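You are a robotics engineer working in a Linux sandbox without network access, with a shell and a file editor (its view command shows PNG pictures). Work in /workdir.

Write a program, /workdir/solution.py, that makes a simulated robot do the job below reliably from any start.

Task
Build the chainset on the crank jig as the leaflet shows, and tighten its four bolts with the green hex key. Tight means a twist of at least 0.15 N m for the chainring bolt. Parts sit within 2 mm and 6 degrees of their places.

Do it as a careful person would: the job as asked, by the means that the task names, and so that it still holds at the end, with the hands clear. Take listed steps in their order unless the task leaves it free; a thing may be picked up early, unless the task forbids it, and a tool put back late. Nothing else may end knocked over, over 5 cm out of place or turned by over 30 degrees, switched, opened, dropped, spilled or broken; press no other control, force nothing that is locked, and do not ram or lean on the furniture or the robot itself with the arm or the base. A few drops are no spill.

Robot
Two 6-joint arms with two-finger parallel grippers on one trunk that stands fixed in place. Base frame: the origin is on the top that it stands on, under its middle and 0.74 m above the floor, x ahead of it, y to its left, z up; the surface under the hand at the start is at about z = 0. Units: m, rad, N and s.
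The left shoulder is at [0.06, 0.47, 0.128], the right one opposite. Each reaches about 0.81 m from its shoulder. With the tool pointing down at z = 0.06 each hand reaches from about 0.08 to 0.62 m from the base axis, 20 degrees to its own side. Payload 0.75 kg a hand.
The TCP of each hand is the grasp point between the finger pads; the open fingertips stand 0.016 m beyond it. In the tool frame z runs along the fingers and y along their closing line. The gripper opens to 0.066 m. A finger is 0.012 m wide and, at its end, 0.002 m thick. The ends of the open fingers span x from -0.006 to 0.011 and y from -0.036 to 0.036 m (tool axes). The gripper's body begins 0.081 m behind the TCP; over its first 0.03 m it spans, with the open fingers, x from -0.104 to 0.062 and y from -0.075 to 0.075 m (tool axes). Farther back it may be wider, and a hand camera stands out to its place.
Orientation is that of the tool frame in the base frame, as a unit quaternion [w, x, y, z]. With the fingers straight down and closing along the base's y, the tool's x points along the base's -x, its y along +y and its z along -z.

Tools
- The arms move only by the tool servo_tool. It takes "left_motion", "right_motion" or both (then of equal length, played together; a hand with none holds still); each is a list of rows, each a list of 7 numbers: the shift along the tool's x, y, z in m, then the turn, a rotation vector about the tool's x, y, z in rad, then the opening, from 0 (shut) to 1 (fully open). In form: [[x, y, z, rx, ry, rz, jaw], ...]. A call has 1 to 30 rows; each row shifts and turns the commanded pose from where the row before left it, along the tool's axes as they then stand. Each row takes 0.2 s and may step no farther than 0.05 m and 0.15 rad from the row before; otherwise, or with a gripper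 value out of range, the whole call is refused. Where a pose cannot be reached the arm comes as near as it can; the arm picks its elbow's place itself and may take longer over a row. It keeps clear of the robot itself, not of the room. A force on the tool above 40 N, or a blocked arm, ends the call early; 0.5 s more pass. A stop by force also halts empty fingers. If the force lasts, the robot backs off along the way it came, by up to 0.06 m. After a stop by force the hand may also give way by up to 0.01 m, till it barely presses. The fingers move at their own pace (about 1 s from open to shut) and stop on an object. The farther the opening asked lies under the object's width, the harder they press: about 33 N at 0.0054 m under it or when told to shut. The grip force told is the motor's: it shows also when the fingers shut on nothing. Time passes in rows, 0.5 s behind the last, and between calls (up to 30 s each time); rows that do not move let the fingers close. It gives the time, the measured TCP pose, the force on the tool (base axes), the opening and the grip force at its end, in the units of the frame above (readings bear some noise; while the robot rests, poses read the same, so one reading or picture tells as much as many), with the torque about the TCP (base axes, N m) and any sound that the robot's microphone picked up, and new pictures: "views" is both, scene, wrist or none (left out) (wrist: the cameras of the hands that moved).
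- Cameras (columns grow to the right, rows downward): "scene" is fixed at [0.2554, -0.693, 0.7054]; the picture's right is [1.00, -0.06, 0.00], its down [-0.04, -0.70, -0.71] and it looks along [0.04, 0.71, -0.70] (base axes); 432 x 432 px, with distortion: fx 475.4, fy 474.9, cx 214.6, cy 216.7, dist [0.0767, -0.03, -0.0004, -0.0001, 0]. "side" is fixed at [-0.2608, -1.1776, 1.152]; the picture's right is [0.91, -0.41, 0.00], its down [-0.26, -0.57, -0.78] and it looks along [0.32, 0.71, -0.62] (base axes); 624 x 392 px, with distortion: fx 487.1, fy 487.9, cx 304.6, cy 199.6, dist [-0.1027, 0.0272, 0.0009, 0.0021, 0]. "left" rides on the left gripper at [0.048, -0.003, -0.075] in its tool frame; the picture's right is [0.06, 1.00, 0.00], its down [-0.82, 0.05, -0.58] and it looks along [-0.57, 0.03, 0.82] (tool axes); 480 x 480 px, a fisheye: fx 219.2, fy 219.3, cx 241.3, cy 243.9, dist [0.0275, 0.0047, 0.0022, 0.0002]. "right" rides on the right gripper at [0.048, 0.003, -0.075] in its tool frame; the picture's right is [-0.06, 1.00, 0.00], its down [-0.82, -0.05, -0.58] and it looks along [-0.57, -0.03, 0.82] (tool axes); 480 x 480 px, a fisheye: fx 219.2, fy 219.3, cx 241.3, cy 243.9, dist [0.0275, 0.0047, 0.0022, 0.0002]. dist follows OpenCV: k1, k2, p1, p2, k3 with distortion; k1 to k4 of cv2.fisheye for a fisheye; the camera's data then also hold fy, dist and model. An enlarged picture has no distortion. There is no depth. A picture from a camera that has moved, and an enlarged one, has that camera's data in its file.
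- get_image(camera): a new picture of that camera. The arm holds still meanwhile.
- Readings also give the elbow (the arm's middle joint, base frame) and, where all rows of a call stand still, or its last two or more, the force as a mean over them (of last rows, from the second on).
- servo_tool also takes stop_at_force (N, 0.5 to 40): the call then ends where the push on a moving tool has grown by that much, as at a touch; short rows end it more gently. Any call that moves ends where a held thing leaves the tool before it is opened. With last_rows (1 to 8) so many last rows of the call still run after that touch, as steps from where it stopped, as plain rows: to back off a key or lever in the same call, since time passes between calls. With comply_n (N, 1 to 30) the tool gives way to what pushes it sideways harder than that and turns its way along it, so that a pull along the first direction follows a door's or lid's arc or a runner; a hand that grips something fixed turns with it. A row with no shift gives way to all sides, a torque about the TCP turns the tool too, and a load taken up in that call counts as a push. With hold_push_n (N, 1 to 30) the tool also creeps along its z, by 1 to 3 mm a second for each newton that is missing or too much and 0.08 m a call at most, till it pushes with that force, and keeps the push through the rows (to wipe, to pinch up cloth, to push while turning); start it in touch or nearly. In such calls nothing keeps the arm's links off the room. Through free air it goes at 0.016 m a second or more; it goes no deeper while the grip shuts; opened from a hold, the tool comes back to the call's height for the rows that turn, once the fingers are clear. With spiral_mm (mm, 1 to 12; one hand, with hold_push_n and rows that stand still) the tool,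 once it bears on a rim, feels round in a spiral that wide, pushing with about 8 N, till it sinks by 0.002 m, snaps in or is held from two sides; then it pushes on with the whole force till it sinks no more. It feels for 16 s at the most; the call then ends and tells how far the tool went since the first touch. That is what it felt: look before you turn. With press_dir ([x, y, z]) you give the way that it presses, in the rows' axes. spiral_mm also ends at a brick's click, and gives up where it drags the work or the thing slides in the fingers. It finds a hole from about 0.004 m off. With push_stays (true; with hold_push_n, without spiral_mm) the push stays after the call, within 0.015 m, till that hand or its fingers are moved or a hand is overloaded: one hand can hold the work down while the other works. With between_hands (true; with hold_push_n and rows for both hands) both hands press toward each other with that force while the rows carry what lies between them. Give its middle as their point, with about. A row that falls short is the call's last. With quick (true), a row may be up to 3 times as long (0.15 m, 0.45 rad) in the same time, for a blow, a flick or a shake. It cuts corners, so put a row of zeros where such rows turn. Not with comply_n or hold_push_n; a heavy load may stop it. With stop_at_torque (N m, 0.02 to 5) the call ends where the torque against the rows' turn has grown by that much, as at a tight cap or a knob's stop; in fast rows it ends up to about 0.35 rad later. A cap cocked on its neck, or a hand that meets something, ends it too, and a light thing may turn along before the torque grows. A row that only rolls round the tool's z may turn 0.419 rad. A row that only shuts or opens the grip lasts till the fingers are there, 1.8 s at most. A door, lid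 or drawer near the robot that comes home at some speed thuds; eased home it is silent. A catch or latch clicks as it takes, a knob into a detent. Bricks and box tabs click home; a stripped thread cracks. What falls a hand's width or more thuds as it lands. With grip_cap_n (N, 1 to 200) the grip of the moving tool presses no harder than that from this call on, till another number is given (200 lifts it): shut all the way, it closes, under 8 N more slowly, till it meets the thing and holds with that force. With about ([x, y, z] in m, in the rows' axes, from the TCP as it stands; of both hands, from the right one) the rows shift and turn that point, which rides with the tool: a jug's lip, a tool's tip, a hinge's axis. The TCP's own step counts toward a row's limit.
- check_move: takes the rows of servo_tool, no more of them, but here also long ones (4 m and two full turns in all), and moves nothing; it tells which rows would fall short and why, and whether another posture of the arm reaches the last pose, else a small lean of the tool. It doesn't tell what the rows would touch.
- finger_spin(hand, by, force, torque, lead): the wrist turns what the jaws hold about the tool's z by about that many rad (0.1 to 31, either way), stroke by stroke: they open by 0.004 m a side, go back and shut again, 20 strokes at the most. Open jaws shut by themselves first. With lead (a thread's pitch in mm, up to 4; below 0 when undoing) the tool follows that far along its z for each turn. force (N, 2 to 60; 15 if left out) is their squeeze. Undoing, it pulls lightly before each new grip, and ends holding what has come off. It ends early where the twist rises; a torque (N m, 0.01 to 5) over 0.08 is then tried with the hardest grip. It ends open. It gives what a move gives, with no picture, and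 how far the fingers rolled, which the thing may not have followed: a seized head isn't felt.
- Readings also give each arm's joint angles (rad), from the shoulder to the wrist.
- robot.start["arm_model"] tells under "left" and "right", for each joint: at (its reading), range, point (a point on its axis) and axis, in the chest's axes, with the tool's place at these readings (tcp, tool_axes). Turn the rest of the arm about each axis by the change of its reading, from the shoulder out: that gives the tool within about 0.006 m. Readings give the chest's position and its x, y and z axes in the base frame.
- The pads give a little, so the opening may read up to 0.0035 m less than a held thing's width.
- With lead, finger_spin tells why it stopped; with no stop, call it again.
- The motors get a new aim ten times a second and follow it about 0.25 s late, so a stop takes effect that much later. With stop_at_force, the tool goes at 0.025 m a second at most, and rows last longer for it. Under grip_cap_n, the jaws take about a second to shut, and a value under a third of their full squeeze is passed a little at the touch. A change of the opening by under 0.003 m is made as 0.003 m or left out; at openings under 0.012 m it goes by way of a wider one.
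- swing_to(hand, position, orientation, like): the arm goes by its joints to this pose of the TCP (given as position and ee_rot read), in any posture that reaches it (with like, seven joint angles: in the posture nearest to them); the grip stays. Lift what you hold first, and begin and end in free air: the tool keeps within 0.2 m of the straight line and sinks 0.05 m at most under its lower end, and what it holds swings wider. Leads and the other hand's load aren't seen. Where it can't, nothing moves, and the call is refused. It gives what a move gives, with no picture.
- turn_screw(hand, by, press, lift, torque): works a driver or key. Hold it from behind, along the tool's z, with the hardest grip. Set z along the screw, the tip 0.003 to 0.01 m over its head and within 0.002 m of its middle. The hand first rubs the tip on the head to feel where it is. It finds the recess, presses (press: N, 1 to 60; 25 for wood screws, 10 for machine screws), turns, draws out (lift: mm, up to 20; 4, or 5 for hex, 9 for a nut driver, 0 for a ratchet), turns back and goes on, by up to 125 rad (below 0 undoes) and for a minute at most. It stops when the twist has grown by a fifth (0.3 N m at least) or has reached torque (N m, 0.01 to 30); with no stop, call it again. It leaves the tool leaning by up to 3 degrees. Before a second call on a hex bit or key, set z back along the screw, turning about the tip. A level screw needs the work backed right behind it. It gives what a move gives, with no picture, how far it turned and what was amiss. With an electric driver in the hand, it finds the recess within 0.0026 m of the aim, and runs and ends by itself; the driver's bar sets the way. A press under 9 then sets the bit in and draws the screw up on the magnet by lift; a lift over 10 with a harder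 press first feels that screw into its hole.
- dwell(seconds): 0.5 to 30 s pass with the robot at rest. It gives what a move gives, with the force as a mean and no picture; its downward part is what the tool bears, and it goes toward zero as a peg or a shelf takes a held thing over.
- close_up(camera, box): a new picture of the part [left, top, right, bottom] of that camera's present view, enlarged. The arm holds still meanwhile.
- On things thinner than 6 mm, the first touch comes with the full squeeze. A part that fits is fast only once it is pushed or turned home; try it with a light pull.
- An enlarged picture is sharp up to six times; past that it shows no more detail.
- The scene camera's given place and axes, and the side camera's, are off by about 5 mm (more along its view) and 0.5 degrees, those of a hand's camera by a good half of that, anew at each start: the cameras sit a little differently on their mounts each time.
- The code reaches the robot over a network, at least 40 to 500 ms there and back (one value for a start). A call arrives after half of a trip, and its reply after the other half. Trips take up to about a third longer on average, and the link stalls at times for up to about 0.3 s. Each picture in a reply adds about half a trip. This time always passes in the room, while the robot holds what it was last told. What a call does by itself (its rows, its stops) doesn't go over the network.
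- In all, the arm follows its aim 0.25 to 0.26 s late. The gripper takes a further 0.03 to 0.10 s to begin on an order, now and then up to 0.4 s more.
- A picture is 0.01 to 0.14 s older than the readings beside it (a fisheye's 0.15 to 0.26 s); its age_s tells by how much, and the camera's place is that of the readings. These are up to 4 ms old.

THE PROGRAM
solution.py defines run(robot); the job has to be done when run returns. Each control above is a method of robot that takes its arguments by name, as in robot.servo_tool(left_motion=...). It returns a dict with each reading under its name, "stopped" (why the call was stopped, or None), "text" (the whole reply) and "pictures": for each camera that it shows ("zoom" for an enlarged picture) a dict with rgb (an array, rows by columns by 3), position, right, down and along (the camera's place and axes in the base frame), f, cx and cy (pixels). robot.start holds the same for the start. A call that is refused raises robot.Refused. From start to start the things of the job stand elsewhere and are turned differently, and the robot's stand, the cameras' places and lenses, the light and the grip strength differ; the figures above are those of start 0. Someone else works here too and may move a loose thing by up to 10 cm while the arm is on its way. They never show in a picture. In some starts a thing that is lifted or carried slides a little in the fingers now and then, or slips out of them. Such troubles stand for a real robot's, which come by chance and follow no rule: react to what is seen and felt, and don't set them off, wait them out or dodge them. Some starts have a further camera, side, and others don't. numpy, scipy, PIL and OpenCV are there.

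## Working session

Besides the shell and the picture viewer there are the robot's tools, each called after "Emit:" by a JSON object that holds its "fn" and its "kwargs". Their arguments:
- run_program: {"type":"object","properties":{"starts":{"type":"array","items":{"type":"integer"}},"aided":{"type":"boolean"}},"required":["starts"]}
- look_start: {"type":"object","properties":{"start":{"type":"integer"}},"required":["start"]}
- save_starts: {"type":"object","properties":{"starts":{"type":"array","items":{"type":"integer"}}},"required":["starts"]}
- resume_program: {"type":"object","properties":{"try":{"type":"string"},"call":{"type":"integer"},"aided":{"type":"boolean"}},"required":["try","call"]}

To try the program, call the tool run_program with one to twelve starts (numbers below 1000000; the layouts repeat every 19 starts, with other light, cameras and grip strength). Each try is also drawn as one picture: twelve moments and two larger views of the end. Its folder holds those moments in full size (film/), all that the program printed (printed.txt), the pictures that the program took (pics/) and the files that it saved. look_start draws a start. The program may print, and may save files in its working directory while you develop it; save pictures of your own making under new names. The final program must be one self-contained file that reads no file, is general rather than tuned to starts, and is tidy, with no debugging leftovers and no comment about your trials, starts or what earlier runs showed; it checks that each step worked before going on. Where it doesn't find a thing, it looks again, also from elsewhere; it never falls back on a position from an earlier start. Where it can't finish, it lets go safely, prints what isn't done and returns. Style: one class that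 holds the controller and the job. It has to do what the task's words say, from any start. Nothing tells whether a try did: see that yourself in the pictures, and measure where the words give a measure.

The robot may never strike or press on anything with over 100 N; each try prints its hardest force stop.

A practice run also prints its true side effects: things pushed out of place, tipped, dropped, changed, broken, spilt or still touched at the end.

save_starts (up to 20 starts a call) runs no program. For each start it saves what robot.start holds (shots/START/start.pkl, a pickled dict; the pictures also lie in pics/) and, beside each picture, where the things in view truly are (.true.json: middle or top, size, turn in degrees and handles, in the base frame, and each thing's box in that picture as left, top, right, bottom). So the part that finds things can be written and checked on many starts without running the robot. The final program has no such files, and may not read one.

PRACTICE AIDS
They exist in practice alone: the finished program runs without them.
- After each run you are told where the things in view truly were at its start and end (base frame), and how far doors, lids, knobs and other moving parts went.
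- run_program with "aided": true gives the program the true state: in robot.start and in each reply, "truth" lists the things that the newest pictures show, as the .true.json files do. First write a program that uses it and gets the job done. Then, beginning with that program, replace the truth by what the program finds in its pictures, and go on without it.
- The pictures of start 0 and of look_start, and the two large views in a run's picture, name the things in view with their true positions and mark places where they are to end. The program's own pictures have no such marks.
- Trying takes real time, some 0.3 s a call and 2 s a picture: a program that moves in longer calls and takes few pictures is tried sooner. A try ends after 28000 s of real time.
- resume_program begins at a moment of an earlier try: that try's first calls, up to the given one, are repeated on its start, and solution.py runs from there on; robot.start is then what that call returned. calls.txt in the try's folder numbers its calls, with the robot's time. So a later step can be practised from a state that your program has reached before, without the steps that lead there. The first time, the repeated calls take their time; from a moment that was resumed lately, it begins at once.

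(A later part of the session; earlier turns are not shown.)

Emit:
{"fn": "run_program", "kwargs": {"starts": [4,10,14,22,39,40,43,45,49,50,51,55], "aided": true}}

```text
start 4: the program ran to its end; ended at 1951 s after 958 calls; force stops 0; side effects: none; picture: runs/031_start4/film.png
truly, at the start (base frame, m): crank arm middle [0.454, -0.022, 0.037], turned -95.0 degrees; chain guard middle [0.445, 0.241, 0.028], turned -95.0 degrees; big chainring middle [0.411, -0.248, 0.026], turned -95.0 degrees; small chainring middle [0.276, 0.214, 0.026], turned -95.0 degrees; chainring spacer middle [0.276, -0.207, 0.023], turned -95.0 degrees; chainring spacer middle [0.274, -0.243, 0.023], turned -95.0 degrees; chainring spacer middle [0.271, -0.279, 0.023], turned -95.0 degrees; chainring spacer middle [0.268, -0.315, 0.023], turned -95.0 degrees; chainring bolt middle [0.183, -0.237, 0.018], turned 174.0 degrees; chainring bolt middle [0.276, -0.401, 0.007], turned -52.0 degrees; chainring bolt middle [0.234, -0.325, 0.018], turned 87.0 degrees; chainring bolt middle [0.323, -0.402, 0.007], turned 63.0 degrees; hex key middle [0.316, -0.361, 0.064], turned -5.0 degrees; crank jig middle [0.276, -0.052, 0.032], turned -95.0 degrees; chainset board middle [0.354, -0.018, 0.024], turned -95.0 degrees; chainset leaflet middle [0.636, -0.034, 0.133], turned -93.0 degrees
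truly, at the end (base frame, m): crank arm middle [0.276, -0.048, 0.055], turned -95.0 degrees; chain guard middle [0.282, 0.022, 0.057], turned -95.0 degrees; big chainring middle [0.282, 0.023, 0.062], turned -95.0 degrees; small chainring middle [0.282, 0.022, 0.07], turned -94.0 degrees; chainring spacer middle [0.311, 0.047, 0.066], turned -167.0 degrees; chainring spacer middle [0.258, 0.051, 0.066], turned -169.0 degrees; chainring spacer middle [0.307, -0.006, 0.066], turned -156.0 degrees; chainring spacer middle [0.254, -0.002, 0.066], turned -152.0 degrees; chainring bolt middle [0.258, 0.051, 0.071], turned -51.0 degrees; chainring bolt middle [0.307, -0.006, 0.071], turned -53.0 degrees; chainring bolt middle [0.253, -0.002, 0.071], turned -156.0 degrees; chainring bolt middle [0.311, 0.047, 0.071], turned -119.0 degrees; hex key middle [0.318, -0.361, 0.064], turned -4.0 degrees; scrap tray middle [0.387, -0.733, 0.013], turned -95.0 degrees; crank jig middle [0.276, -0.052, 0.032], turned -95.0 degrees; chainset board middle [0.354, -0.018, 0.024], turned -95.0 degrees
The chainset is built and its four bolts are tight.
real 3846 cpu 190 mishaps 1

start 10: the program ran to its end; ended at 1007 s after 565 calls; force stops 0; side effects: none; picture: runs/031_start10/film.png
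truly, at the start (base frame, m): crank arm middle [0.401, 0.035, 0.037], turned -93.0 degrees; chain guard middle [0.386, 0.298, 0.028], turned -93.0 degrees; big chainring middle [0.364, -0.192, 0.026], turned -93.0 degrees; small chainring middle [0.218, 0.267, 0.026], turned -93.0 degrees; chainring spacer middle [0.228, -0.154, 0.023], turned -93.0 degrees; chainring spacer middle [0.226, -0.19, 0.023], turned -93.0 degrees; chainring spacer middle [0.224, -0.226, 0.023], turned -93.0 degrees; chainring spacer middle [0.222, -0.262, 0.023], turned -93.0 degrees; chainring bolt middle [0.114, -0.337, 0.007], turned 72.0 degrees; chainring bolt middle [0.043, -0.32, 0.006], turned -129.0 degrees; chainring bolt middle [0.297, -0.085, 0.018], turned 102.0 degrees; chainring bolt middle [0.298, -0.048, 0.018], turned 131.0 degrees; hex key middle [0.272, -0.307, 0.064], turned -3.0 degrees; crank jig middle [0.224, 0.001, 0.032], turned -93.0 degrees; chainset board middle [0.301, 0.037, 0.024], turned -93.0 degrees; chainset leaflet middle [0.58, -0.017, 0.133], turned -94.0 degrees
truly, at the end (base frame, m): crank arm middle [0.23, 0.006, 0.055], turned -92.0 degrees; chain guard middle [0.233, 0.076, 0.058], turned -92.0 degrees; big chainring middle [0.233, 0.077, 0.063], turned -92.0 degrees; small chainring middle [0.233, 0.077, 0.071], turned -92.0 degrees; chainring spacer middle [0.261, 0.102, 0.067], turned 172.0 degrees; chainring spacer middle [0.208, 0.105, 0.067], turned 169.0 degrees; chainring spacer middle [0.258, 0.049, 0.067], turned -180.0 degrees; chainring spacer middle [0.205, 0.051, 0.067], turned -160.0 degrees; chainring bolt middle [0.114, -0.337, 0.007], turned 72.0 degrees; chainring bolt middle [0.043, -0.32, 0.006], turned -129.0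 degrees; chainring bolt middle [0.259, 0.049, 0.072], turned 41.0 degrees; chainring bolt middle [0.207, 0.105, 0.072], turned -101.0 degrees; hex key middle [0.281, -0.306, 0.064], turned -2.0 degrees; scrap tray middle [0.352, -0.677, 0.013], turned -93.0 degrees; chainset board middle [0.307, 0.039, 0.024], turned -92.0 degrees; rusty bearing middle [0.331, -0.781, 0.024], turned 87.0 degrees
Gave up, as bolt3 has moved. Not done: starting bolt3, starting bolt1, tightening bolt0, tightening bolt2, tightening bolt3, tightening bolt1, putting the key back, checking the chainset
real 1958 cpu 185 mishaps 10

start 14: the program ran to its end; ended at 919 s after 467 calls; force stops 0; side effects: none; picture: runs/031_start14/film.png
truly, at the start (base frame, m): crank arm middle [0.456, 0.016, 0.037], turned -89.0 degrees; chain guard middle [0.422, 0.277, 0.028], turned -89.0 degrees; big chainring middle [0.435, -0.213, 0.026], turned -89.0 degrees; small chainring middle [0.257, 0.234, 0.026], turned -89.0 degrees; chainring spacer middle [0.298, -0.185, 0.023], turned -89.0 degrees; chainring spacer middle [0.298, -0.221, 0.023], turned -89.0 degrees; chainring spacer middle [0.299, -0.257, 0.023], turned -89.0 degrees; chainring spacer middle [0.299, -0.293, 0.023], turned -89.0 degrees; chainring bolt middle [0.327, 0.126, 0.018], turned -157.0 degrees; chainring bolt middle [0.156, -0.384, 0.006], turned 70.0 degrees; chainring bolt middle [0.354, 0.003, 0.018], turned -148.0 degrees; chainring bolt middle [0.336, -0.199, 0.018], turned 105.0 degrees; chainset board middle [0.356, 0.011, 0.024], turned -89.0 degrees; crank jig middle [0.282, -0.03, 0.032], turned -89.0 degrees; hex key middle [0.352, -0.334, 0.064], turned 1.0 degrees; chainset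 leaflet middle [0.642, 0.006, 0.133], turned -89.0 degrees
truly, at the end (base frame, m): crank arm middle [0.283, -0.026, 0.055], turned -89.0 degrees; chain guard middle [0.282, 0.045, 0.058], turned -89.0 degrees; big chainring middle [0.282, 0.045, 0.063], turned -89.0 degrees; small chainring middle [0.282, 0.044, 0.071], turned -89.0 degrees; chainring spacer middle [0.308, 0.072, 0.067], turned 46.0 degrees; chainring spacer middle [0.255, 0.071, 0.067], turned 46.0 degrees; chainring spacer middle [0.309, 0.018, 0.067], turned -160.0 degrees; chainring spacer middle [0.256, 0.017, 0.067], turned -14.0 degrees; chainring bolt middle [0.328, 0.126, 0.018], turned -155.0 degrees; chainring bolt middle [0.156, -0.384, 0.006], turned 70.0 degrees; chainring bolt middle [0.309, 0.018, 0.072], turned -129.0 degrees; chainring bolt middle [0.255, 0.071, 0.072], turned -104.0 degrees; hex key middle [0.354, -0.334, 0.064], turned 1.0 degrees; scrap tray middle [0.458, -0.698, 0.013], turned -89.0 degrees; crank jig middle [0.283, -0.03, 0.032], turned -89.0 degrees; chainset board middle [0.358, 0.011, 0.024], turned -89.0 degrees
Gave up, as the fingers missed bolt3. Not done: starting bolt3, starting bolt1, tightening bolt0, tightening bolt2, tightening bolt3, tightening bolt1, putting the key back, checking the chainset
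real 1902 cpu 175 mishaps 4

start 22: the program ran to its end; ended at 2117 s after 1148 calls; force stops 0; side effects: none; picture: runs/031_start22/film.png
truly, at the start (base frame, m): crank arm middle [0.377, 0.013, 0.037], turned -83.0 degrees; chain guard middle [0.316, 0.269, 0.028], turned -83.0 degrees; big chainring middle [0.379, -0.217, 0.026], turned -83.0 degrees; small chainring middle [0.156, 0.209, 0.026], turned -83.0 degrees; chainring spacer middle [0.24, -0.204, 0.023], turned -83.0 degrees; chainring spacer middle [0.244, -0.239, 0.023], turned -83.0 degrees; chainring spacer middle [0.248, -0.275, 0.023], turned -83.0 degrees; chainring spacer middle [0.252, -0.311, 0.023], turned -83.0 degrees; chainring bolt middle [0.392, -0.329, 0.018], turned 52.0 degrees; chainring bolt middle [0.14, -0.081, 0.018], turned 15.0 degrees; chainring bolt middle [0.211, -0.228, 0.018], turned 75.0 degrees; chainring bolt middle [0.206, -0.358, 0.018], turned 132.0 degrees; hex key middle [0.309, -0.346, 0.064], turned 7.0 degrees; chainset board middle [0.278, -0.003, 0.024], turned -83.0 degrees; chainset leaflet middle [0.56, -0.005, 0.133], turned -84.0 degrees; crank jig middle [0.208, -0.051, 0.032], turned -83.0 degrees
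truly, at the end (base frame, m): crank arm middle [0.206, -0.048, 0.055], turned -83.0 degrees; chain guard middle [0.198, 0.022, 0.057], turned -83.0 degrees; big chainring middle [0.198, 0.022, 0.062], turned -83.0 degrees; small chainring middle [0.198, 0.022, 0.07], turned -84.0 degrees; chainring spacer middle [0.221, 0.052, 0.066], turned -159.0 degrees; chainring spacer middle [0.169, 0.046, 0.066], turned -139.0 degrees; chainring spacer middle [0.227, -0.001, 0.066], turned -114.0 degrees; chainring spacer middle [0.175, -0.007, 0.066], turned -132.0 degrees; chainring bolt middle [0.174, -0.007, 0.071], turned -86.0 degrees; chainring bolt middle [0.222, 0.052, 0.071], turned -68.0 degrees; chainring bolt middle [0.228, -0.001, 0.071], turned -67.0 degrees; chainring bolt middle [0.168, 0.046, 0.071], turned -16.0 degrees; hex key middle [0.305, -0.348, 0.064], turned 7.0 degrees; scrap tray middle [0.452, -0.697, 0.013], turned -83.0 degrees; crank jig middle [0.206, -0.052, 0.032], turned -84.0 degrees
The chainset is built and its four bolts are tight.
real 4692 cpu 225 mishaps 0

start 39: the program ran to its end; ended at 3938 s after 1853 calls; force stops 0; side effects: none; picture: runs/031_start39/film.png
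truly, at the start (base frame, m): crank arm middle [0.453, 0.006, 0.037], turned -87.0 degrees; chain guard middle [0.411, 0.265, 0.028], turned -87.0 degrees; big chainring middle [0.439, -0.224, 0.026], turned -87.0 degrees; small chainring middle [0.247, 0.217, 0.026], turned -87.0 degrees; chainring spacer middle [0.3, -0.201, 0.023], turned -87.0 degrees; chainring spacer middle [0.302, -0.237, 0.023], turned -87.0 degrees; chainring spacer middle [0.304, -0.273, 0.023], turned -87.0 degrees; chainring spacer middle [0.305, -0.309, 0.023], turned -87.0 degrees; chainring bolt middle [0.23, 0.125, 0.018], turned -72.0 degrees; chainring bolt middle [0.375, -0.018, 0.018], turned -64.0 degrees; chainring bolt middle [0.214, -0.334, 0.018], turned -1.0 degrees; chainring bolt middle [0.202, -0.133, 0.018], turned -47.0 degrees; hex key middle [0.359, -0.348, 0.064], turned 3.0 degrees; chainset board middle [0.353, -0.003, 0.024], turned -87.0 degrees; crank jig middle [0.28, -0.046, 0.032], turned -87.0 degrees; chainset leaflet middle [0.631, 0.006, 0.133], turned -88.0 degrees
truly, at the end (base frame, m): crank arm middle [0.28, -0.044, 0.055], turned -87.0 degrees; chain guard middle [0.277, 0.027, 0.057], turned -87.0 degrees; big chainring middle [0.277, 0.027, 0.062], turned -87.0 degrees; small chainring middle [0.277, 0.028, 0.07], turned -87.0 degrees; chainring spacer middle [0.303, 0.055, 0.066], turned 32.0 degrees; chainring spacer middle [0.249, 0.053, 0.066], turned -178.0 degrees; chainring spacer middle [0.305, 0.002, 0.066], turned -143.0 degrees; chainring spacer middle [0.252, 0.0, 0.066], turned -145.0 degrees; chainring bolt middle [0.303, 0.055, 0.071], turned -9.0 degrees; chainring bolt middle [0.249, 0.053, 0.071], turned 23.0 degrees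; chainring bolt middle [0.305, 0.002, 0.071], turned -89.0 degrees; chainring bolt middle [0.251, -0.001, 0.071], turned -151.0 degrees; hex key middle [0.36, -0.349, 0.064], turned 4.0 degrees; scrap tray middle [0.476, -0.708, 0.013], turned -87.0 degrees; crank jig middle [0.28, -0.047, 0.032], turned -87.0 degrees
The chainset is built and its four bolts are tight.
real 6956 cpu 343 mishaps 0

start 40: the program ran to its end; ended at 2221 s after 1143 calls; force stops 0; side effects: none; picture: runs/031_start40/film.png
truly, at the start (base frame, m): crank arm middle [0.414, -0.035, 0.037], turned -96.0 degrees; chain guard middle [0.409, 0.228, 0.028], turned -96.0 degrees; big chainring middle [0.367, -0.261, 0.026], turned -96.0 degrees; small chainring middle [0.24, 0.204, 0.026], turned -96.0 degrees; chainring spacer middle [0.234, -0.217, 0.023], turned -96.0 degrees; chainring spacer middle [0.23, -0.253, 0.023], turned -96.0 degrees; chainring spacer middle [0.227, -0.289, 0.023], turned -96.0 degrees; chainring spacer middle [0.223, -0.325, 0.023], turned -96.0 degrees; chainring bolt middle [0.107, -0.266, 0.006], turned 172.0 degrees; chainring bolt middle [0.338, -0.146, 0.018], turned 64.0 degrees; chainring bolt middle [0.164, -0.349, 0.018], turned 155.0 degrees; chainring bolt middle [0.122, -0.158, 0.006], turned -151.0 degrees; hex key middle [0.271, -0.372, 0.064], turned -6.0 degrees; crank jig middle [0.236, -0.062, 0.032], turned -96.0 degrees; chainset board middle [0.314, -0.029, 0.024], turned -96.0 degrees; chainset leaflet middle [0.593, -0.056, 0.133], turned -96.0 degrees
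truly, at the end (base frame, m): crank arm middle [0.24, -0.059, 0.055], turned -95.0 degrees; chain guard middle [0.246, 0.011, 0.057], turned -95.0 degrees; big chainring middle [0.247, 0.012, 0.062], turned -95.0 degrees; small chainring middle [0.247, 0.012, 0.07], turned -95.0 degrees; chainring spacer middle [0.275, 0.036, 0.066], turned 29.0 degrees; chainring spacer middle [0.222, 0.041, 0.066], turned -164.0 degrees; chainring spacer middle [0.271, -0.017, 0.066], turned -13.0 degrees; chainring bolt middle [0.271, -0.018, 0.071], turned -124.0 degrees; chainring bolt middle [0.276, 0.036, 0.071], turned -64.0 degrees; chainring bolt middle [0.217, -0.013, 0.071], turned -71.0 degrees; chainring bolt middle [0.222, 0.041, 0.071], turned 106.0 degrees; hex key middle [0.278, -0.373, 0.064], turned -5.0 degrees; scrap tray middle [0.335, -0.745, 0.013], turned -96.0 degrees; crank jig middle [0.24, -0.063, 0.032], turned -95.0 degrees; chainset board middle [0.318, -0.03, 0.024], turned -95.0 degrees
The chainset is built and its four bolts are tight.
real 4831 cpu 287 mishaps 7

start 43: the program ran to its end; ended at 701 s after 376 calls; force stops 0; side effects: none; picture: runs/031_start43/film.png
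truly, at the start (base frame, m): crank arm middle [0.418, 0.04, 0.037], turned -95.0 degrees; chain guard middle [0.41, 0.303, 0.028], turned -95.0 degrees; big chainring middle [0.374, -0.186, 0.026], turned -95.0 degrees; small chainring middle [0.241, 0.277, 0.026], turned -95.0 degrees; chainring spacer middle [0.24, -0.145, 0.023], turned -95.0 degrees; chainring spacer middle [0.237, -0.181, 0.023], turned -95.0 degrees; chainring spacer middle [0.234, -0.217, 0.023], turned -95.0 degrees; chainring spacer middle [0.231, -0.252, 0.023], turned -95.0 degrees; chainring bolt middle [0.252, 0.153, 0.018], turned 175.0 degrees; chainring bolt middle [0.279, -0.199, 0.018], turned 22.0 degrees; chainring bolt middle [0.152, -0.266, 0.018], turned 56.0 degrees; chainring bolt middle [0.261, -0.255, 0.018], turned -36.0 degrees; hex key middle [0.279, -0.299, 0.064], turned -5.0 degrees; chainset board middle [0.318, 0.044, 0.024], turned -95.0 degrees; crank jig middle [0.24, 0.011, 0.032], turned -95.0 degrees; chainset leaflet middle [0.599, 0.016, 0.133], turned -95.0 degrees
truly, at the end (base frame, m): crank arm middle [0.242, 0.015, 0.055], turned -95.0 degrees; chain guard middle [0.248, 0.085, 0.058], turned -95.0 degrees; big chainring middle [0.248, 0.086, 0.063], turned -94.0 degrees; small chainring middle [0.248, 0.085, 0.071], turned -95.0 degrees; chainring spacer middle [0.276, 0.11, 0.067], turned 72.0 degrees; chainring spacer middle [0.224, 0.114, 0.067], turned 140.0 degrees; chainring spacer middle [0.272, 0.057, 0.067], turned 28.0 degrees; chainring spacer middle [0.219, 0.061, 0.067], turned 170.0 degrees; chainring bolt middle [0.253, 0.154, 0.018], turned 175.0 degrees; chainring bolt middle [0.318, -0.13, 0.018], turned 14.0 degrees;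 chainring bolt middle [0.156, -0.266, 0.018], turned 58.0 degrees; chainring bolt middle [0.273, 0.057, 0.071], turned 57.0 degrees; hex key middle [0.283, -0.298, 0.064], turned -5.0 degrees; scrap tray middle [0.348, -0.671, 0.013], turned -95.0 degrees; chainset board middle [0.32, 0.045, 0.024], turned -94.0 degrees; rusty bearing middle [0.324, -0.774, 0.024], turned 85.0 degrees
Gave up, as the fingers missed bolt2. Not done: starting bolt2, starting bolt3, starting bolt1, tightening bolt0, tightening bolt2, tightening bolt3, tightening bolt1, putting the key back, checking the chainset
real 1631 cpu 140 mishaps 4

start 45: the program ran to its end; ended at 2345 s after 1283 calls; force stops 0; side effects: none; picture: runs/031_start45/film.png
truly, at the start (base frame, m): crank arm middle [0.48, -0.009, 0.037], turned -96.0 degrees; chain guard middle [0.479, 0.254, 0.028], turned -96.0 degrees; big chainring middle [0.429, -0.234, 0.026], turned -96.0 degrees; small chainring middle [0.31, 0.233, 0.026], turned -96.0 degrees; chainring spacer middle [0.296, -0.188, 0.023], turned -96.0 degrees; chainring spacer middle [0.292, -0.224, 0.023], turned -96.0 degrees; chainring spacer middle [0.288, -0.26, 0.023], turned -96.0 degrees; chainring spacer middle [0.284, -0.296, 0.023], turned -96.0 degrees; chainring bolt middle [0.388, -0.097, 0.018], turned -151.0 degrees; chainring bolt middle [0.212, -0.09, 0.018], turned 96.0 degrees; chainring bolt middle [0.314, -0.379, 0.006], turned -171.0 degrees; chainring bolt middle [0.372, -0.013, 0.018], turned -161.0 degrees; hex key middle [0.331, -0.343, 0.064], turned -6.0 degrees; crank jig middle [0.301, -0.033, 0.032], turned -96.0 degrees; chainset board middle [0.38, -0.002, 0.024], turned -96.0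 degrees; chainset leaflet middle [0.66, -0.035, 0.133], turned -96.0 degrees
truly, at the end (base frame, m): crank arm middle [0.302, -0.029, 0.055], turned -97.0 degrees; chain guard middle [0.31, 0.042, 0.057], turned -97.0 degrees; big chainring middle [0.31, 0.041, 0.062], turned -97.0 degrees; small chainring middle [0.31, 0.042, 0.07], turned -96.0 degrees; chainring spacer middle [0.34, 0.065, 0.066], turned 54.0 degrees; chainring spacer middle [0.287, 0.071, 0.066], turned 44.0 degrees; chainring spacer middle [0.334, 0.012, 0.066], turned 9.0 degrees; chainring spacer middle [0.28, 0.018, 0.066], turned 5.0 degrees; chainring bolt middle [0.287, 0.071, 0.071], turned -129.0 degrees; chainring bolt middle [0.34, 0.065, 0.071], turned -102.0 degrees; chainring bolt middle [0.28, 0.018, 0.071], turned -179.0 degrees; chainring bolt middle [0.334, 0.012, 0.071], turned -87.0 degrees; hex key middle [0.331, -0.344, 0.064], turned -6.0 degrees; scrap tray middle [0.389, -0.717, 0.013], turned -96.0 degrees; crank jig middle [0.301, -0.033, 0.032], turned -97.0 degrees
The chainset is built and its four bolts are tight.
real 4955 cpu 237 mishaps 0

start 49: the program ran to its end; ended at 813 s after 404 calls; force stops 0; side effects: none; picture: runs/031_start49/film.png
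truly, at the start (base frame, m): crank arm middle [0.442, 0.006, 0.037], turned -94.0 degrees; chain guard middle [0.429, 0.269, 0.028], turned -94.0 degrees; big chainring middle [0.403, -0.221, 0.026], turned -94.0 degrees; small chainring middle [0.26, 0.239, 0.026], turned -94.0 degrees; chainring spacer middle [0.268, -0.182, 0.023], turned -94.0 degrees; chainring spacer middle [0.266, -0.218, 0.023], turned -94.0 degrees; chainring spacer middle [0.263, -0.254, 0.023], turned -94.0 degrees; chainring spacer middle [0.261, -0.29, 0.023], turned -94.0 degrees; chainring bolt middle [0.194, -0.077, 0.018], turned 168.0 degrees; chainring bolt middle [0.387, 0.055, 0.018], turned 78.0 degrees; chainring bolt middle [0.174, -0.201, 0.018], turned 123.0 degrees; chainring bolt middle [0.403, -0.324, 0.018], turned 131.0 degrees; crank jig middle [0.265, -0.027, 0.032], turned -94.0 degrees; chainset board middle [0.342, 0.009, 0.024], turned -94.0 degrees; hex key middle [0.31, -0.335, 0.064], turned -4.0 degrees; chainset leaflet middle [0.619, 0.006, 0.133], turned -92.0 degrees
truly, at the end (base frame, m): crank arm middle [0.266, -0.024, 0.055], turned -94.0 degrees; chain guard middle [0.27, 0.047, 0.058], turned -94.0 degrees; big chainring middle [0.271, 0.048, 0.063], turned -94.0 degrees; small chainring middle [0.271, 0.047, 0.071], turned -94.0 degrees; chainring spacer middle [0.299, 0.073, 0.067], turned 171.0 degrees; chainring spacer middle [0.246, 0.076, 0.067], turned -179.0 degrees; chainring spacer middle [0.295, 0.019, 0.067], turned 23.0 degrees; chainring spacer middle [0.242, 0.022, 0.067], turned -162.0 degrees; chainring bolt middle [0.195, -0.078, 0.018], turned 170.0 degrees; chainring bolt middle [0.388, 0.055, 0.018], turned 80.0 degrees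; chainring bolt middle [0.176, -0.201, 0.018], turned 123.0 degrees; chainring bolt middle [0.295, 0.019, 0.071], turned 90.0 degrees; hex key middle [0.312, -0.336, 0.064], turned -4.0 degrees; scrap tray middle [0.387, -0.706, 0.013], turned -94.0 degrees; crank jig middle [0.266, -0.027, 0.032], turned -94.0 degrees; chainset board middle [0.343, 0.008, 0.024], turned -94.0 degrees
Gave up, as the fingers missed bolt2. Not done: starting bolt2, starting bolt3, starting bolt1, tightening bolt0, tightening bolt2, tightening bolt3, tightening bolt1, putting the key back, checking the chainset
real 1568 cpu 137 mishaps 4

start 50: the program ran to its end; ended at 1155 s after 557 calls; force stops 0; side effects: none; picture: runs/031_start50/film.png
truly, at the start (base frame, m): crank arm middle [0.45, -0.001, 0.037], turned -95.0 degrees; chain guard middle [0.442, 0.262, 0.028], turned -95.0 degrees; big chainring middle [0.405, -0.227, 0.026], turned -95.0 degrees; small chainring middle [0.273, 0.236, 0.026], turned -95.0 degrees; chainring spacer middle [0.271, -0.185, 0.023], turned -95.0 degrees; chainring spacer middle [0.268, -0.221, 0.023], turned -95.0 degrees; chainring spacer middle [0.265, -0.257, 0.023], turned -95.0 degrees; chainring spacer middle [0.262, -0.293, 0.023], turned -95.0 degrees; chainring bolt middle [0.23, -0.313, 0.018], turned -4.0 degrees; chainring bolt middle [0.367, 0.041, 0.018], turned 75.0 degrees; chainring bolt middle [0.229, -0.221, 0.018], turned 129.0 degrees; chainring bolt middle [0.176, -0.309, 0.018], turned 22.0 degrees; crank jig middle [0.271, -0.03, 0.032], turned -95.0 degrees; chainset board middle [0.35, 0.004, 0.024], turned -95.0 degrees; hex key middle [0.31, -0.339, 0.064], turned -5.0 degrees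; chainset leaflet middle [0.631, 0.005, 0.133], turned -93.0 degrees
truly, at the end (base frame, m): crank arm middle [0.272, -0.026, 0.055], turned -95.0 degrees; chain guard middle [0.278, 0.045, 0.058], turned -95.0 degrees; big chainring middle [0.277, 0.045, 0.063], turned -95.0 degrees; small chainring middle [0.277, 0.045, 0.071], turned -95.0 degrees; chainring spacer middle [0.306, 0.069, 0.067], turned 51.0 degrees; chainring spacer middle [0.253, 0.074, 0.067], turned 27.0 degrees; chainring spacer middle [0.302, 0.016, 0.067], turned 6.0 degrees; chainring spacer middle [0.249, 0.021, 0.067], turned -178.0 degrees; chainring bolt middle [0.253, 0.074, 0.072], turned -158.0 degrees; chainring bolt middle [0.368, 0.041, 0.018], turned 75.0 degrees; chainring bolt middle [0.249, 0.02, 0.071], turned -38.0 degrees; chainring bolt middle [0.302, 0.016, 0.071], turned 91.0 degrees; hex key middle [0.311, -0.339, 0.064], turned -5.0 degrees; scrap tray middle [0.379, -0.711, 0.013], turned -95.0 degrees; crank jig middle [0.272, -0.03, 0.032], turned -95.0 degrees; chainset board middle [0.35, 0.004, 0.024], turned -95.0 degrees
Gave up, as the fingers missed bolt1. Not done: starting bolt1, tightening bolt0, tightening bolt2, tightening bolt3, tightening bolt1, putting the key back, checking the chainset
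real 2166 cpu 162 mishaps 4

start 51: the program ran to its end; ended at 1125 s after 518 calls; force stops 0; side effects: none; picture: runs/031_start51/film.png
truly, at the start (base frame, m): crank arm middle [0.427, 0.008, 0.037], turned -93.0 degrees; chain guard middle [0.41, 0.27, 0.028], turned -93.0 degrees; big chainring middle [0.391, -0.22, 0.026], turned -93.0 degrees; small chainring middle [0.242, 0.238, 0.026], turned -93.0 degrees; chainring spacer middle [0.255, -0.183, 0.023], turned -93.0 degrees; chainring spacer middle [0.254, -0.219, 0.023], turned -93.0 degrees; chainring spacer middle [0.252, -0.255, 0.023], turned -93.0 degrees; chainring spacer middle [0.25, -0.291, 0.023], turned -93.0 degrees; chainring bolt middle [0.157, -0.27, 0.018], turned -13.0 degrees; chainring bolt middle [0.327, 0.078, 0.018], turned 18.0 degrees; chainring bolt middle [0.178, -0.008, 0.018], turned -17.0 degrees; chainring bolt middle [0.29, -0.228, 0.018], turned -19.0 degrees; crank jig middle [0.25, -0.027, 0.032], turned -93.0 degrees; chainset board middle [0.327, 0.009, 0.024], turned -93.0 degrees; hex key middle [0.3, -0.335, 0.064], turned -3.0 degrees; chainset leaflet middle [0.611, -0.051, 0.133], turned -93.0 degrees
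truly, at the end (base frame, m): crank arm middle [0.251, -0.023, 0.055], turned -93.0 degrees; chain guard middle [0.255, 0.048, 0.058], turned -93.0 degrees; big chainring middle [0.255, 0.048, 0.063], turned -93.0 degrees; small chainring middle [0.254, 0.048, 0.071], turned -93.0 degrees; chainring spacer middle [0.282, 0.073, 0.067], turned -179.0 degrees; chainring spacer middle [0.229, 0.076, 0.067], turned 180.0 degrees; chainring spacer middle [0.28, 0.02, 0.067], turned -160.0 degrees; chainring spacer middle [0.227, 0.022, 0.067], turned -169.0 degrees; chainring bolt middle [0.28, 0.019, 0.071], turned 85.0 degrees; chainring bolt middle [0.328, 0.078, 0.018], turned 16.0 degrees; chainring bolt middle [0.362, 0.109, 0.018], turned 40.0 degrees; chainring bolt middle [0.229, 0.076, 0.072], turned -133.0 degrees; hex key middle [0.301, -0.335, 0.064], turned -3.0 degrees; scrap tray middle [0.382, -0.705, 0.013], turned -93.0 degrees; crank jig middle [0.251, -0.028, 0.032], turned -93.0 degrees; chainset leaflet middle [0.611, -0.051, 0.133], turned -93.0 degrees
Gave up, as the fingers missed bolt3. Not done: starting bolt3, starting bolt1, tightening bolt0, tightening bolt2, tightening bolt3, tightening bolt1, putting the key back, checking the chainset
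real 2190 cpu 189 mishaps 4

start 55: the program ran to its end; ended at 3527 s after 1918 calls; force stops 0; side effects: none; picture: runs/031_start55/film.png
truly, at the start (base frame, m): crank arm middle [0.461, 0.0, 0.037], turned -96.0 degrees; chain guard middle [0.46, 0.263, 0.028], turned -96.0 degrees; big chainring middle [0.411, -0.225, 0.026], turned -96.0 degrees; small chainring middle [0.291, 0.241, 0.026], turned -96.0 degrees; chainring spacer middle [0.278, -0.18, 0.023], turned -96.0 degrees; chainring spacer middle [0.274, -0.216, 0.023], turned -96.0 degrees; chainring spacer middle [0.27, -0.251, 0.023], turned -96.0 degrees; chainring spacer middle [0.266, -0.287, 0.023], turned -96.0 degrees; chainring bolt middle [0.255, -0.345, 0.018], turned 134.0 degrees; chainring bolt middle [0.14, -0.047, 0.006], turned 81.0 degrees; chainring bolt middle [0.161, -0.356, 0.007], turned -128.0 degrees; chainring bolt middle [0.298, -0.26, 0.018], turned -160.0 degrees; crank jig middle [0.282, -0.024, 0.032], turned -96.0 degrees; chainset board middle [0.361, 0.007, 0.024], turned -96.0 degrees; hex key middle [0.313, -0.335, 0.064], turned -6.0 degrees; chainset leaflet middle [0.643, -0.018, 0.133], turned -95.0 degrees
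truly, at the end (base frame, m): crank arm middle [0.288, -0.017, 0.055], turned -96.0 degrees; chain guard middle [0.295, 0.054, 0.057], turned -96.0 degrees; big chainring middle [0.295, 0.054, 0.062], turned -96.0 degrees; small chainring middle [0.295, 0.054, 0.07], turned -96.0 degrees; chainring spacer middle [0.324, 0.078, 0.066], turned 60.0 degrees; chainring spacer middle [0.271, 0.083, 0.066], turned 28.0 degrees; chainring spacer middle [0.319, 0.025, 0.066], turned 161.0 degrees; chainring spacer middle [0.266, 0.03, 0.066], turned 6.0 degrees; chainring bolt middle [0.271, 0.083, 0.071], turned -77.0 degrees; chainring bolt middle [0.319, 0.024, 0.071], turned -130.0 degrees; chainring bolt middle [0.324, 0.078, 0.072], turned 169.0 degrees; chainring bolt middle [0.265, 0.03, 0.071], turned -37.0 degrees; hex key middle [0.53, 0.186, 0.064], turned -59.0 degrees; scrap tray middle [0.372, -0.708, 0.013], turned -96.0 degrees; chainset board middle [0.366, 0.011, 0.024], turned -96.0 degrees; crank jig middle [0.287, -0.021, 0.032], turned -96.0 degrees
Gave up, as key is no longer where it was. Not done: tightening bolt2, tightening bolt3, tightening bolt1, putting the key back, checking the chainset
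real 6354 cpu 506 mishaps 15
```

```bash
cd /workdir && cat tools/tr.sh; for s in 49 43 50 51 14; do echo == $s; grep -B3 MISHAP runs/031_start$s/trace.txt | grep -v '^--' | head -8 | cut -c1-170; done; grep -n -m1 -B22 MISHAP runs/031_start49/trace.txt | grep -v match | cut -c1-200
```

```text
#!/bin/sh
# tr.sh RUN from to [exclude-regex]: trace between call numbers
awk -v a=$2 -v b=$3 '{n=substr($1,2)+0; if (n>=a && n<=b) print}' /workdir/runs/$1/trace.txt | grep -v "take_bearings\|~match [0-9]* measure \|${4:-@@@@}" | sed 's/  */ /g; s/(cpu [0-9.]*)//; s/ -> None//; s/ [0-9]*s\]/]/' | cut -c1-170
== 49
[364 725s]   settle right True 1 [-2.17  0.1   6.93]
[365 727s]   sink right 1 [ 1.45 -0.73 -0.66] F (0.00 -1.00 0.40)
[366 729s]   jaw right 0 -> 0.00 F 25.80
[366 729s]   MISHAP the fingers missed bolt2 in take
[376 749s]   settle right True 1 [-3.2   0.53  7.42]
[377 751s]   sink right 1 [ 0.4  -0.24  0.03] F (0.30 -1.10 1.70)
[378 753s]   jaw right 0 -> 0.00 F 25.90
[378 753s]   MISHAP the fingers missed bolt2 in take
== 43
[335 599s]   settle right True 3 [-2.41 -0.71  6.26]
[337 602s]   sink right 2 [ 1.01 -1.66 -0.13] F (-0.90 1.50 -2.60)
[338 604s]   jaw right 0 -> 0.00 F 17.40
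[338 604s]   MISHAP the fingers missed bolt2 in take
[348 631s]   settle right True 1 [-3.3  -0.1   8.72]
[349 632s]   sink right 1 [ 0.59 -0.28 -0.77] F (0.60 -1.90 0.60)
[350 634s]   jaw right 0 -> 0.00 F 18.90
[350 634s]   MISHAP the fingers missed bolt2 in take
== 50
[517 1052s]   settle right True 1 [-2.08  0.54  7.36]
[518 1054s]   sink right 1 [ 0.42 -0.35  0.7 ] F (0.30 -0.70 0.50)
[519 1056s]   jaw right 0 -> 0.00 F 23.00
[519 1056s]   MISHAP the fingers missed bolt1 in take
[529 1082s]   settle right True 1 [-3.02 -0.04  6.34]
[530 1084s]   sink right 1 [-0.52 -0.58 -0.02] F (-0.10 0.30 2.40)
[531 1085s]   jaw right 0 -> 0.00 F 22.70
[531 1085s]   MISHAP the fingers missed bolt1 in take
== 51
[477 1009s]   settle right True 1 [-2.77  0.03  7.02]
[478 1011s]   sink right 1 [ 0.92 -0.64 -1.12] F (-0.30 -1.00 1.40)
[479 1013s]   jaw right 0 -> 0.00 F 25.60
[479 1013s]   MISHAP the fingers missed bolt3 in take
[489 1043s]   settle right True 1 [-2.65 -0.05  6.13]
[490 1044s]   sink right 1 [-0.33 -0.6  -1.07] F (0.30 1.00 1.90)
[491 1046s]   jaw right 0 -> 0.00 F 26.00
[491 1046s]   MISHAP the fingers missed bolt3 in take
== 14
[424 809s]   settle right True 1 [-1.9   0.91  7.02]
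[425 811s]   sink right 1 [ 0.28 -0.23  0.44] F (-0.60 -0.70 1.90)
[426 812s]   jaw right 0 -> 0.00 F 25.50
[426 812s]   MISHAP the fingers missed bolt3 in take
[436 839s]   settle right True 1 [-2.21  0.8   7.71]
[437 840s]   sink right 1 [ 0.62 -0.17  0.34] F (-0.70 -0.30 0.70)
[438 842s]   jaw right 0 -> 0.00 F 25.90
[438 842s]   MISHAP the fingers missed bolt3 in take
883-[360 718s]    measure right pic360 bolt2 <301.7 -64.1 38.0 y0 t180.0> (0.40 0.40 0.20 0.02 0.02 0.06) -> (<301.7 -64.0 38.5 y1 t179.2> 0.49) (cpu 0.0)
885-[360 718s]    measure right pic360 bolt2 <313.7 -64.9 22.8 y180 t71.0> (0.40 0.40 0.20 0.02 0.02 0.06) -> (<313.9 -62.7 22.4 y-175 t69.5> 0.25) (cpu 0.0)
887-[360 718s]    measure right pic360 bolt2 <291.1 -61.3 22.8 y-20 t71.0> (0.40 0.40 0.20 0.02 0.02 0.06) -> (<291.3 -61.1 22.7 y-23 t71.1> 0.10) (cpu 0.0)
889-[360 718s]    measure right pic360 bolt2 <294.6 -54.5 22.8 y-50 t71.0> (0.40 0.40 0.20 0.02 0.02 0.06) -> (<295.4 -53.7 23.1 y-55 t73.3> 0.21) (cpu 0.0)
890-[360 718s]   identify right pic360 bolt2 [301.5  -61.46  32.35] 7.50 -> (<301.7 -64.0 38.5 y1 t179.2> 0.57) (cpu 0.7)
893-[362 721s]    measure right pic362 bolt2 <301.7 -64.7 38.0 y0 t180.0> (0.40 0.40 0.20 0.02 0.02 0.06) -> (<301.7 -64.4 38.1 y-2 t179.5> 0.47) (cpu 0.0)
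895-[362 721s]    measure right pic362 bolt2 <291.4 -59.9 22.8 y-30 t71.0> (0.40 0.40 0.20 0.02 0.02 0.06) -> (<290.7 -59.4 22.2 y-31 t71.7> 0.13) (cpu 0.0)
897-[362 721s]    measure right pic362 bolt2 <296.1 -54.0 22.8 y-60 t71.0> (0.40 0.40 0.20 0.02 0.02 0.06) -> (<298.1 -52.8 22.5 y-71 t70.4> 0.28) (cpu 0.0)
899-[362 721s]    measure right pic362 bolt2 <293.4 -56.3 22.8 y-50 t71.0> (0.40 0.40 0.20 0.02 0.02 0.06) -> (<295.9 -53.7 22.6 y-60 t70.3> 0.25) (cpu 0.0)
900-[362 721s]   identify right pic362 bolt2 [301.88 -64.01  27.5 ] 1.75 -> (<301.7 -64.4 38.1 y-2 t179.5> 0.52) (cpu 0.6)
901-[364 725s]   settle right True 1 [-2.17  0.1   6.93]
902-[365 727s]   sink right 1 [ 1.45 -0.73 -0.66] F (0.00 -1.00 0.40)
903-[366 729s]   jaw right 0 -> 0.00 F 25.80
904:[366 729s]   MISHAP the fingers missed bolt2 in take
```

```bash
cd /workdir && for s in 49 43 50 51 14 10 40 55; do echo == $s; grep  'MISHAP\|search\|>take bolt' runs/031_start$s/trace.txt | sed 's/  */ /g' | cut -c1-130 | head -14; done
```

```text
== 49
[19 63s] >search (bolt0 bolt2 bolt3 bolt1)
[52 126s] =search True
[251 469s] >take bolt0 pick(right bolt0 cost 0.02 w13 gap5.0 tool<329.5 80.3 29.0 y-45 t180.0>)
[270 509s] >take bolt0 pick(right bolt0 cost 0.19 w13 gap5.0 tool<137.7 -4.0 28.8 y80 t165.0>)
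[355 693s] >take bolt2 pick(right bolt2 cost 1.04 w13 gap5.0 tool<295.6 -71.6 36.6 y60 t135.0>)
[366 729s] MISHAP the fingers missed bolt2 in take
[370 734s] >take bolt2 pick(right bolt2 cost 1.22 w13 gap5.0 tool<295.9 -74.7 31.3 y60 t135.0>)
[378 753s] MISHAP the fingers missed bolt2 in take
[382 759s] >take bolt2 pick(right bolt2 cost 1.04 w13 gap5.0 tool<298.6 -76.0 31.7 y75 t135.0>)
[390 778s] MISHAP the fingers missed bolt2 in take
[394 783s] >take bolt2 pick(right bolt2 cost 1.05 w13 gap5.0 tool<302.4 -76.9 31.6 y90 t135.0>)
[402 802s] MISHAP the fingers missed bolt2 in take
== 43
[19 59s] >search (bolt0 bolt2 bolt3 bolt1)
[35 84s] =search True
[236 389s] >take bolt0 pick(right bolt0 cost 0.20 w13 gap5.0 tool<290.7 -24.0 28.1 y-31 t150.0>)
[324 562s] >take bolt2 pick(right bolt2 cost 1.04 w13 gap5.0 tool<260.1 -73.3 36.6 y60 t135.0>)
[338 604s] MISHAP the fingers missed bolt2 in take
[342 609s] >take bolt2 pick(right bolt2 cost 1.04 w13 gap5.0 tool<263.2 -76.9 34.1 y75 t135.0>)
[350 634s] MISHAP the fingers missed bolt2 in take
[354 639s] >take bolt2 pick(right bolt2 cost 1.04 w13 gap5.0 tool<267.5 -77.7 34.1 y90 t135.0>)
[362 663s] MISHAP the fingers missed bolt2 in take
[366 668s] >take bolt2 pick(right bolt2 cost 1.05 w13 gap5.0 tool<271.5 -77.3 33.7 y105 t135.0>)
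[374 691s] MISHAP the fingers missed bolt2 in take
== 50
[19 62s] >search (bolt0 bolt2 bolt3 bolt1)
[35 93s] =search True
[240 447s] >take bolt0 pick(right bolt0 cost 2.76 w13 gap2.5 tool<316.5 -152.1 29.2 y29 t165.0>)
[329 639s] >take bolt2 pick(right bolt2 cost 0.72 w13 gap5.0 tool<311.9 -92.6 28.2 y1 t150.0>)
[410 807s] >take bolt3 pick(right bolt3 cost 4.94 w13 gap2.5 tool<227.5 -93.5 28.3 y-46 t143.0>)
[431 852s] >take bolt3 pick(right bolt3 cost 0.06 w13 gap5.0 tool<141.5 8.3 30.7 y-101 t180.0>)
[508 1016s] >take bolt1 pick(right bolt1 cost 1.04 w13 gap5.0 tool<259.7 -72.7 36.6 y60 t135.0>)
[519 1056s] MISHAP the fingers missed bolt1 in take
[523 1062s] >take bolt1 pick(right bolt1 cost 1.04 w13 gap5.0 tool<262.7 -75.9 31.9 y75 t135.0>)
[531 1085s] MISHAP the fingers missed bolt1 in take
[535 1091s] >take bolt1 pick(right bolt1 cost 1.04 w13 gap5.0 tool<266.4 -76.7 32.3 y90 t135.0>)
[543 1115s] MISHAP the fingers missed bolt1 in take
[547 1120s] >take bolt1 pick(right bolt1 cost 1.05 w13 gap5.0 tool<270.5 -76.6 33.1 y105 t135.0>)
[555 1144s] MISHAP the fingers missed bolt1 in take
== 51
[19 65s] >search (bolt0 bolt2 bolt3 bolt1)
[52 131s] =search True
[52 131s] >take bolt1 pick(left bolt1 cost 0.03 w13 gap5.0 tool<31.7 -149.7 28.9 y165 t180.0>)
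[282 558s] >take bolt0 pick(right bolt0 cost 1.14 w13 gap2.5 tool<278.4 -154.7 29.0 y-8 t180.0>)
[368 745s] >take bolt2 pick(right bolt2 cost 0.02 w13 gap5.0 tool<239.6 -25.5 29.0 y-16 t180.0>)
[389 792s] >take bolt2 pick(right bolt2 cost 0.29 w13 gap5.0 tool<29.1 34.7 30.1 y19 t135.0>)
[468 969s] >take bolt3 pick(right bolt3 cost 1.04 w13 gap5.0 tool<259.9 -73.2 36.6 y60 t135.0>)
[479 1013s] MISHAP the fingers missed bolt3 in take
[483 1019s] >take bolt3 pick(right bolt3 cost 1.04 w13 gap5.0 tool<263.0 -75.8 31.9 y75 t135.0>)
[491 1046s] MISHAP the fingers missed bolt3 in take
[495 1052s] >take bolt3 pick(right bolt3 cost 1.05 w13 gap5.0 tool<266.9 -76.3 32.0 y90 t135.0>)
[503 1080s] MISHAP the fingers missed bolt3 in take
[507 1086s] >take bolt3 pick(right bolt3 cost 1.05 w13 gap5.0 tool<270.7 -76.3 33.1 y105 t135.0>)
[516 1115s] MISHAP the fingers missed bolt3 in take
== 14
[19 60s] >search (bolt0 bolt2 bolt3 bolt1)
[45 106s] =search True
[45 106s] >take bolt0 pick(right bolt0 cost 0.10 w13 gap5.0 tool<15.0 2.5 29.2 y-149 t180.0>)
[268 465s] >take bolt0 pick(right bolt0 cost 0.00 w13 gap5.0 tool<138.6 6.1 30.4 y-40 t180.0>)
[345 622s] >take bolt2 pick(right bolt2 cost 1.28 w13 gap5.0 tool<211.8 -34.0 30.5 y-76 t142.0>)
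[415 770s] >take bolt3 pick(right bolt3 cost 1.04 w13 gap5.0 tool<259.8 -73.1 36.6 y60 t135.0>)
[426 812s] MISHAP the fingers missed bolt3 in take
[430 817s] >take bolt3 pick(right bolt3 cost 1.04 w13 gap5.0 tool<263.0 -76.0 32.0 y75 t135.0>)
[438 842s] MISHAP the fingers missed bolt3 in take
[442 847s] >take bolt3 pick(right bolt3 cost 1.05 w13 gap5.0 tool<266.8 -76.5 32.1 y90 t135.0>)
[450 871s] MISHAP the fingers missed bolt3 in take
[454 876s] >take bolt3 pick(right bolt3 cost 1.38 w13 gap5.0 tool<270.3 -75.2 34.6 y105 t135.0>)
[465 908s] MISHAP the fingers missed bolt3 in take
== 10
[19 59s] >search (bolt0 bolt2 bolt3 bolt1)
[63 130s] =search True
[266 427s] >take bolt0 pick(right bolt0 cost 0.21 w13 gap5.0 tool<124.4 -8.0 29.0 y106 t165.0>)
[355 592s] >take bolt2 pick(left bolt2 cost 0.68 w13 gap5.0 tool<90.7 -4.9 28.3 y135 t180.0>)
[358 604s] MISHAP bolt2 is no longer where it was in take
[361 609s] >search (bolt2)
[372 631s] =search True
[372 631s] >take bolt2 pick(right bolt2 cost 0.56 w13 gap5.0 tool<156.1 -12.9 26.4 y77 t143.0>)
[385 655s] MISHAP bolt2 lies badly in the fingers in approach
[399 678s] >take bolt2 pick(right bolt2 cost 0.30 w13 gap5.0 tool<67.2 15.6 29.4 y60 t135.0>)
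[480 837s] >take bolt3 pick(right bolt3 cost 1.04 w13 gap5.0 tool<296.1 -73.4 36.4 y60 t135.0>)
[493 875s] MISHAP the fingers missed bolt3 in take
[497 880s] >take bolt3 pick(right bolt3 cost 1.04 w13 gap5.0 tool<298.6 -75.7 31.8 y75 t135.0>)
[505 900s] MISHAP the fingers missed bolt3 in take
== 40
[19 62s] >search (bolt0 bolt2 bolt3 bolt1)
[35 93s] =search True
[233 425s] >take bolt0 pick(right bolt0 cost 0.51 w13 gap5.0 tool<248.0 -180.4 17.8 y-20 t180.0>)
[314 598s] >take bolt2 pick(right bolt2 cost 1.03 w13 gap5.0 tool<262.8 -72.9 36.5 y60 t135.0>)
[325 636s] MISHAP the fingers missed bolt2 in take
[329 642s] >take bolt2 pick(right bolt2 cost 1.04 w13 gap5.0 tool<262.7 -75.8 31.9 y75 t135.0>)
[337 664s] MISHAP the fingers missed bolt2 in take
[341 670s] >take bolt2 pick(right bolt2 cost 1.13 w13 gap5.0 tool<266.6 -76.5 31.8 y90 t135.0>)
[349 692s] MISHAP the fingers missed bolt2 in take
[353 699s] >take bolt2 pick(right bolt2 cost 0.53 w13 gap5.0 tool<260.0 -72.0 33.1 y45 t143.0>)
[362 724s] MISHAP the right arm did not finish a move in take
[366 730s] >search (bolt2)
[376 746s] =search True
[376 746s] >take bolt2 pick(right bolt2 cost 1.21 w13 gap5.0 tool<297.4 -72.1 32.5 y60 t135.0>)
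== 55
[19 58s] >search (bolt0 bolt2 bolt3 bolt1)
[35 85s] =search True
[239 389s] >take bolt0 pick(right bolt0 cost 1.05 w13 gap5.0 tool<235.4 -73.0 36.5 y105 t135.0>)
[249 434s] MISHAP the fingers missed bolt0 in take
[253 439s] >take bolt0 pick(right bolt0 cost 1.35 w13 gap5.0 tool<238.0 -74.3 31.6 y120 t135.0>)
[262 465s] MISHAP the fingers missed bolt0 in take
[266 470s] >take bolt0 pick(right bolt0 cost 1.54 w13 gap5.0 tool<229.8 -75.5 31.7 y75 t135.0>)
[274 501s] MISHAP the fingers missed bolt0 in take
[278 506s] >take bolt0 pick(right bolt0 cost 0.54 w13 gap5.0 tool<221.3 -65.5 38.3 y-135 t135.0>)
[281 535s] MISHAP bolt0 has moved in take
[284 540s] >take bolt0 pick(right bolt0 cost 0.06 w13 gap5.0 tool<216.9 -65.3 38.4 y41 t180.0>)
[287 550s] MISHAP bolt0 has moved in take
[290 555s] >take bolt0 pick(right bolt0 cost 1.04 w13 gap5.0 tool<223.2 -64.5 35.5 y60 t135.0>)
[292 580s] MISHAP bolt0 has moved in take
```

```bash
cd /workdir && for s in 4 22 40 45 39 55; do echo == $s; grep  'MISHAP\|CHECKPOINT.*\(tight\|key\|check\)\|>hand_over\|=thread\|=tighten' runs/031_start$s/trace.txt | sed -n '/CHECKPOINT/,$p' | sed 's/  */ /g; s/ [0-9]*s\]/]/; s/CHECKPOINT [0-9]* /\n/; s/=thread True/T/; s/=thread False/F/; s/=tighten//; s/>hand_over/HO/' | cut -c1-100 | tr '\n' ' ' | sed 's/tightening/\n/g'; echo; done
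```

```text
== 4
[681]  
 bolt0 [692] HO right [733] T [751]  True [751]  
 bolt2 [776] T [789]  True [789]  
 bolt3 [814] T [832]  True [832]  
 bolt1 [853] T [880]  False [904] T [916]  True [916]  putting the key back [916] HO left [950] T [955]  checking the chainset 
== 22
[610]  
 bolt0 [621] HO right [661] T [688]  False [710] T [719]  True [719]  
 bolt2 [744] F [776] F [814] F [855] F [893] T [919]  False [938] T [955]  True [955]  
 bolt3 [987] F [1020] T [1032]  True [1032]  
 bolt1 [1054] T [1080]  False [1103] T [1113]  True [1113]  putting the key back [1113] HO left [1140] T [1145]  checking the chainset 
== 40
[699]  
 bolt0 [710] HO right [753] T [782]  False [809] F [841] T [851]  True [851]  
 bolt2 [876] T [902]  False [925] T [935]  True [935]  
 bolt3 [957] T [984]  False [1004] T [1013]  True [1013]  
 bolt1 [1038] T [1065]  False [1086] T [1103]  True [1103]  putting the key back [1103] HO left [1135] T [1140]  checking the chainset 
== 45
[636]  
 bolt0 [647] HO right [696] F [735] T [759]  True [759]  
 bolt2 [781] T [809]  True [809]  
 bolt3 [832] T [848]  True [848]  
 bolt1 [872] F [909] F [935] HO left [958] HO right [1002] F [1036] F [1075] F [1118] T [1147]  False [1174] T [1203]  False [1227] T [1244]  True [1244]  putting the key back [1244] HO left [1275] T [1280]  checking the chainset 
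== 39
[594]  
 bolt0 [606] HO right [649] T [678]  False [709] F [745] F [781] F [817] F [853] F [889] F [915] HO left [932] HO right [978] F [1020] F [1056] F [1092] F [1128] F [1164] F [1200] F [1236] F [1275] F [1311] T [1338]  True [1338]  
 bolt2 [1360] T [1389]  False [1413] T [1427]  True [1427]  
 bolt3 [1449] T [1478]  False [1502] F [1545] F [1587] F [1629] F [1669] F [1708] T [1723]  True [1723]  
 bolt1 [1747] T [1776]  False [1803] T [1814]  True [1814]  putting the key back [1814] HO left [1844] T [1849]  checking the chainset 
== 55
[1179]  
 bolt0 [1191] HO right [1229] T [1249]  True [1249]  
 bolt2 [1282] F [1308] HO left [1326] HO right [1374] F [1411] HO left [1429] HO right [1461] HO left [1479] HO right [1516] HO left [1523] MISHAP key is no longer where it was in hand_over [1542] HO left [1560] HO right [1591] HO left [1610] HO right [1643] HO left [1661] HO right [1692] HO left [1710] HO right [1742] HO left [1749] MISHAP key is no longer where it was in hand_over [1768] HO left [1790] HO right [1825] HO left [1832] MISHAP key is no longer where it was in hand_over [1851] HO left [1870] HO right [1901] HO left [1908] MISHAP key is no longer where it was in hand_over [1908]  
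 bolt3 
```

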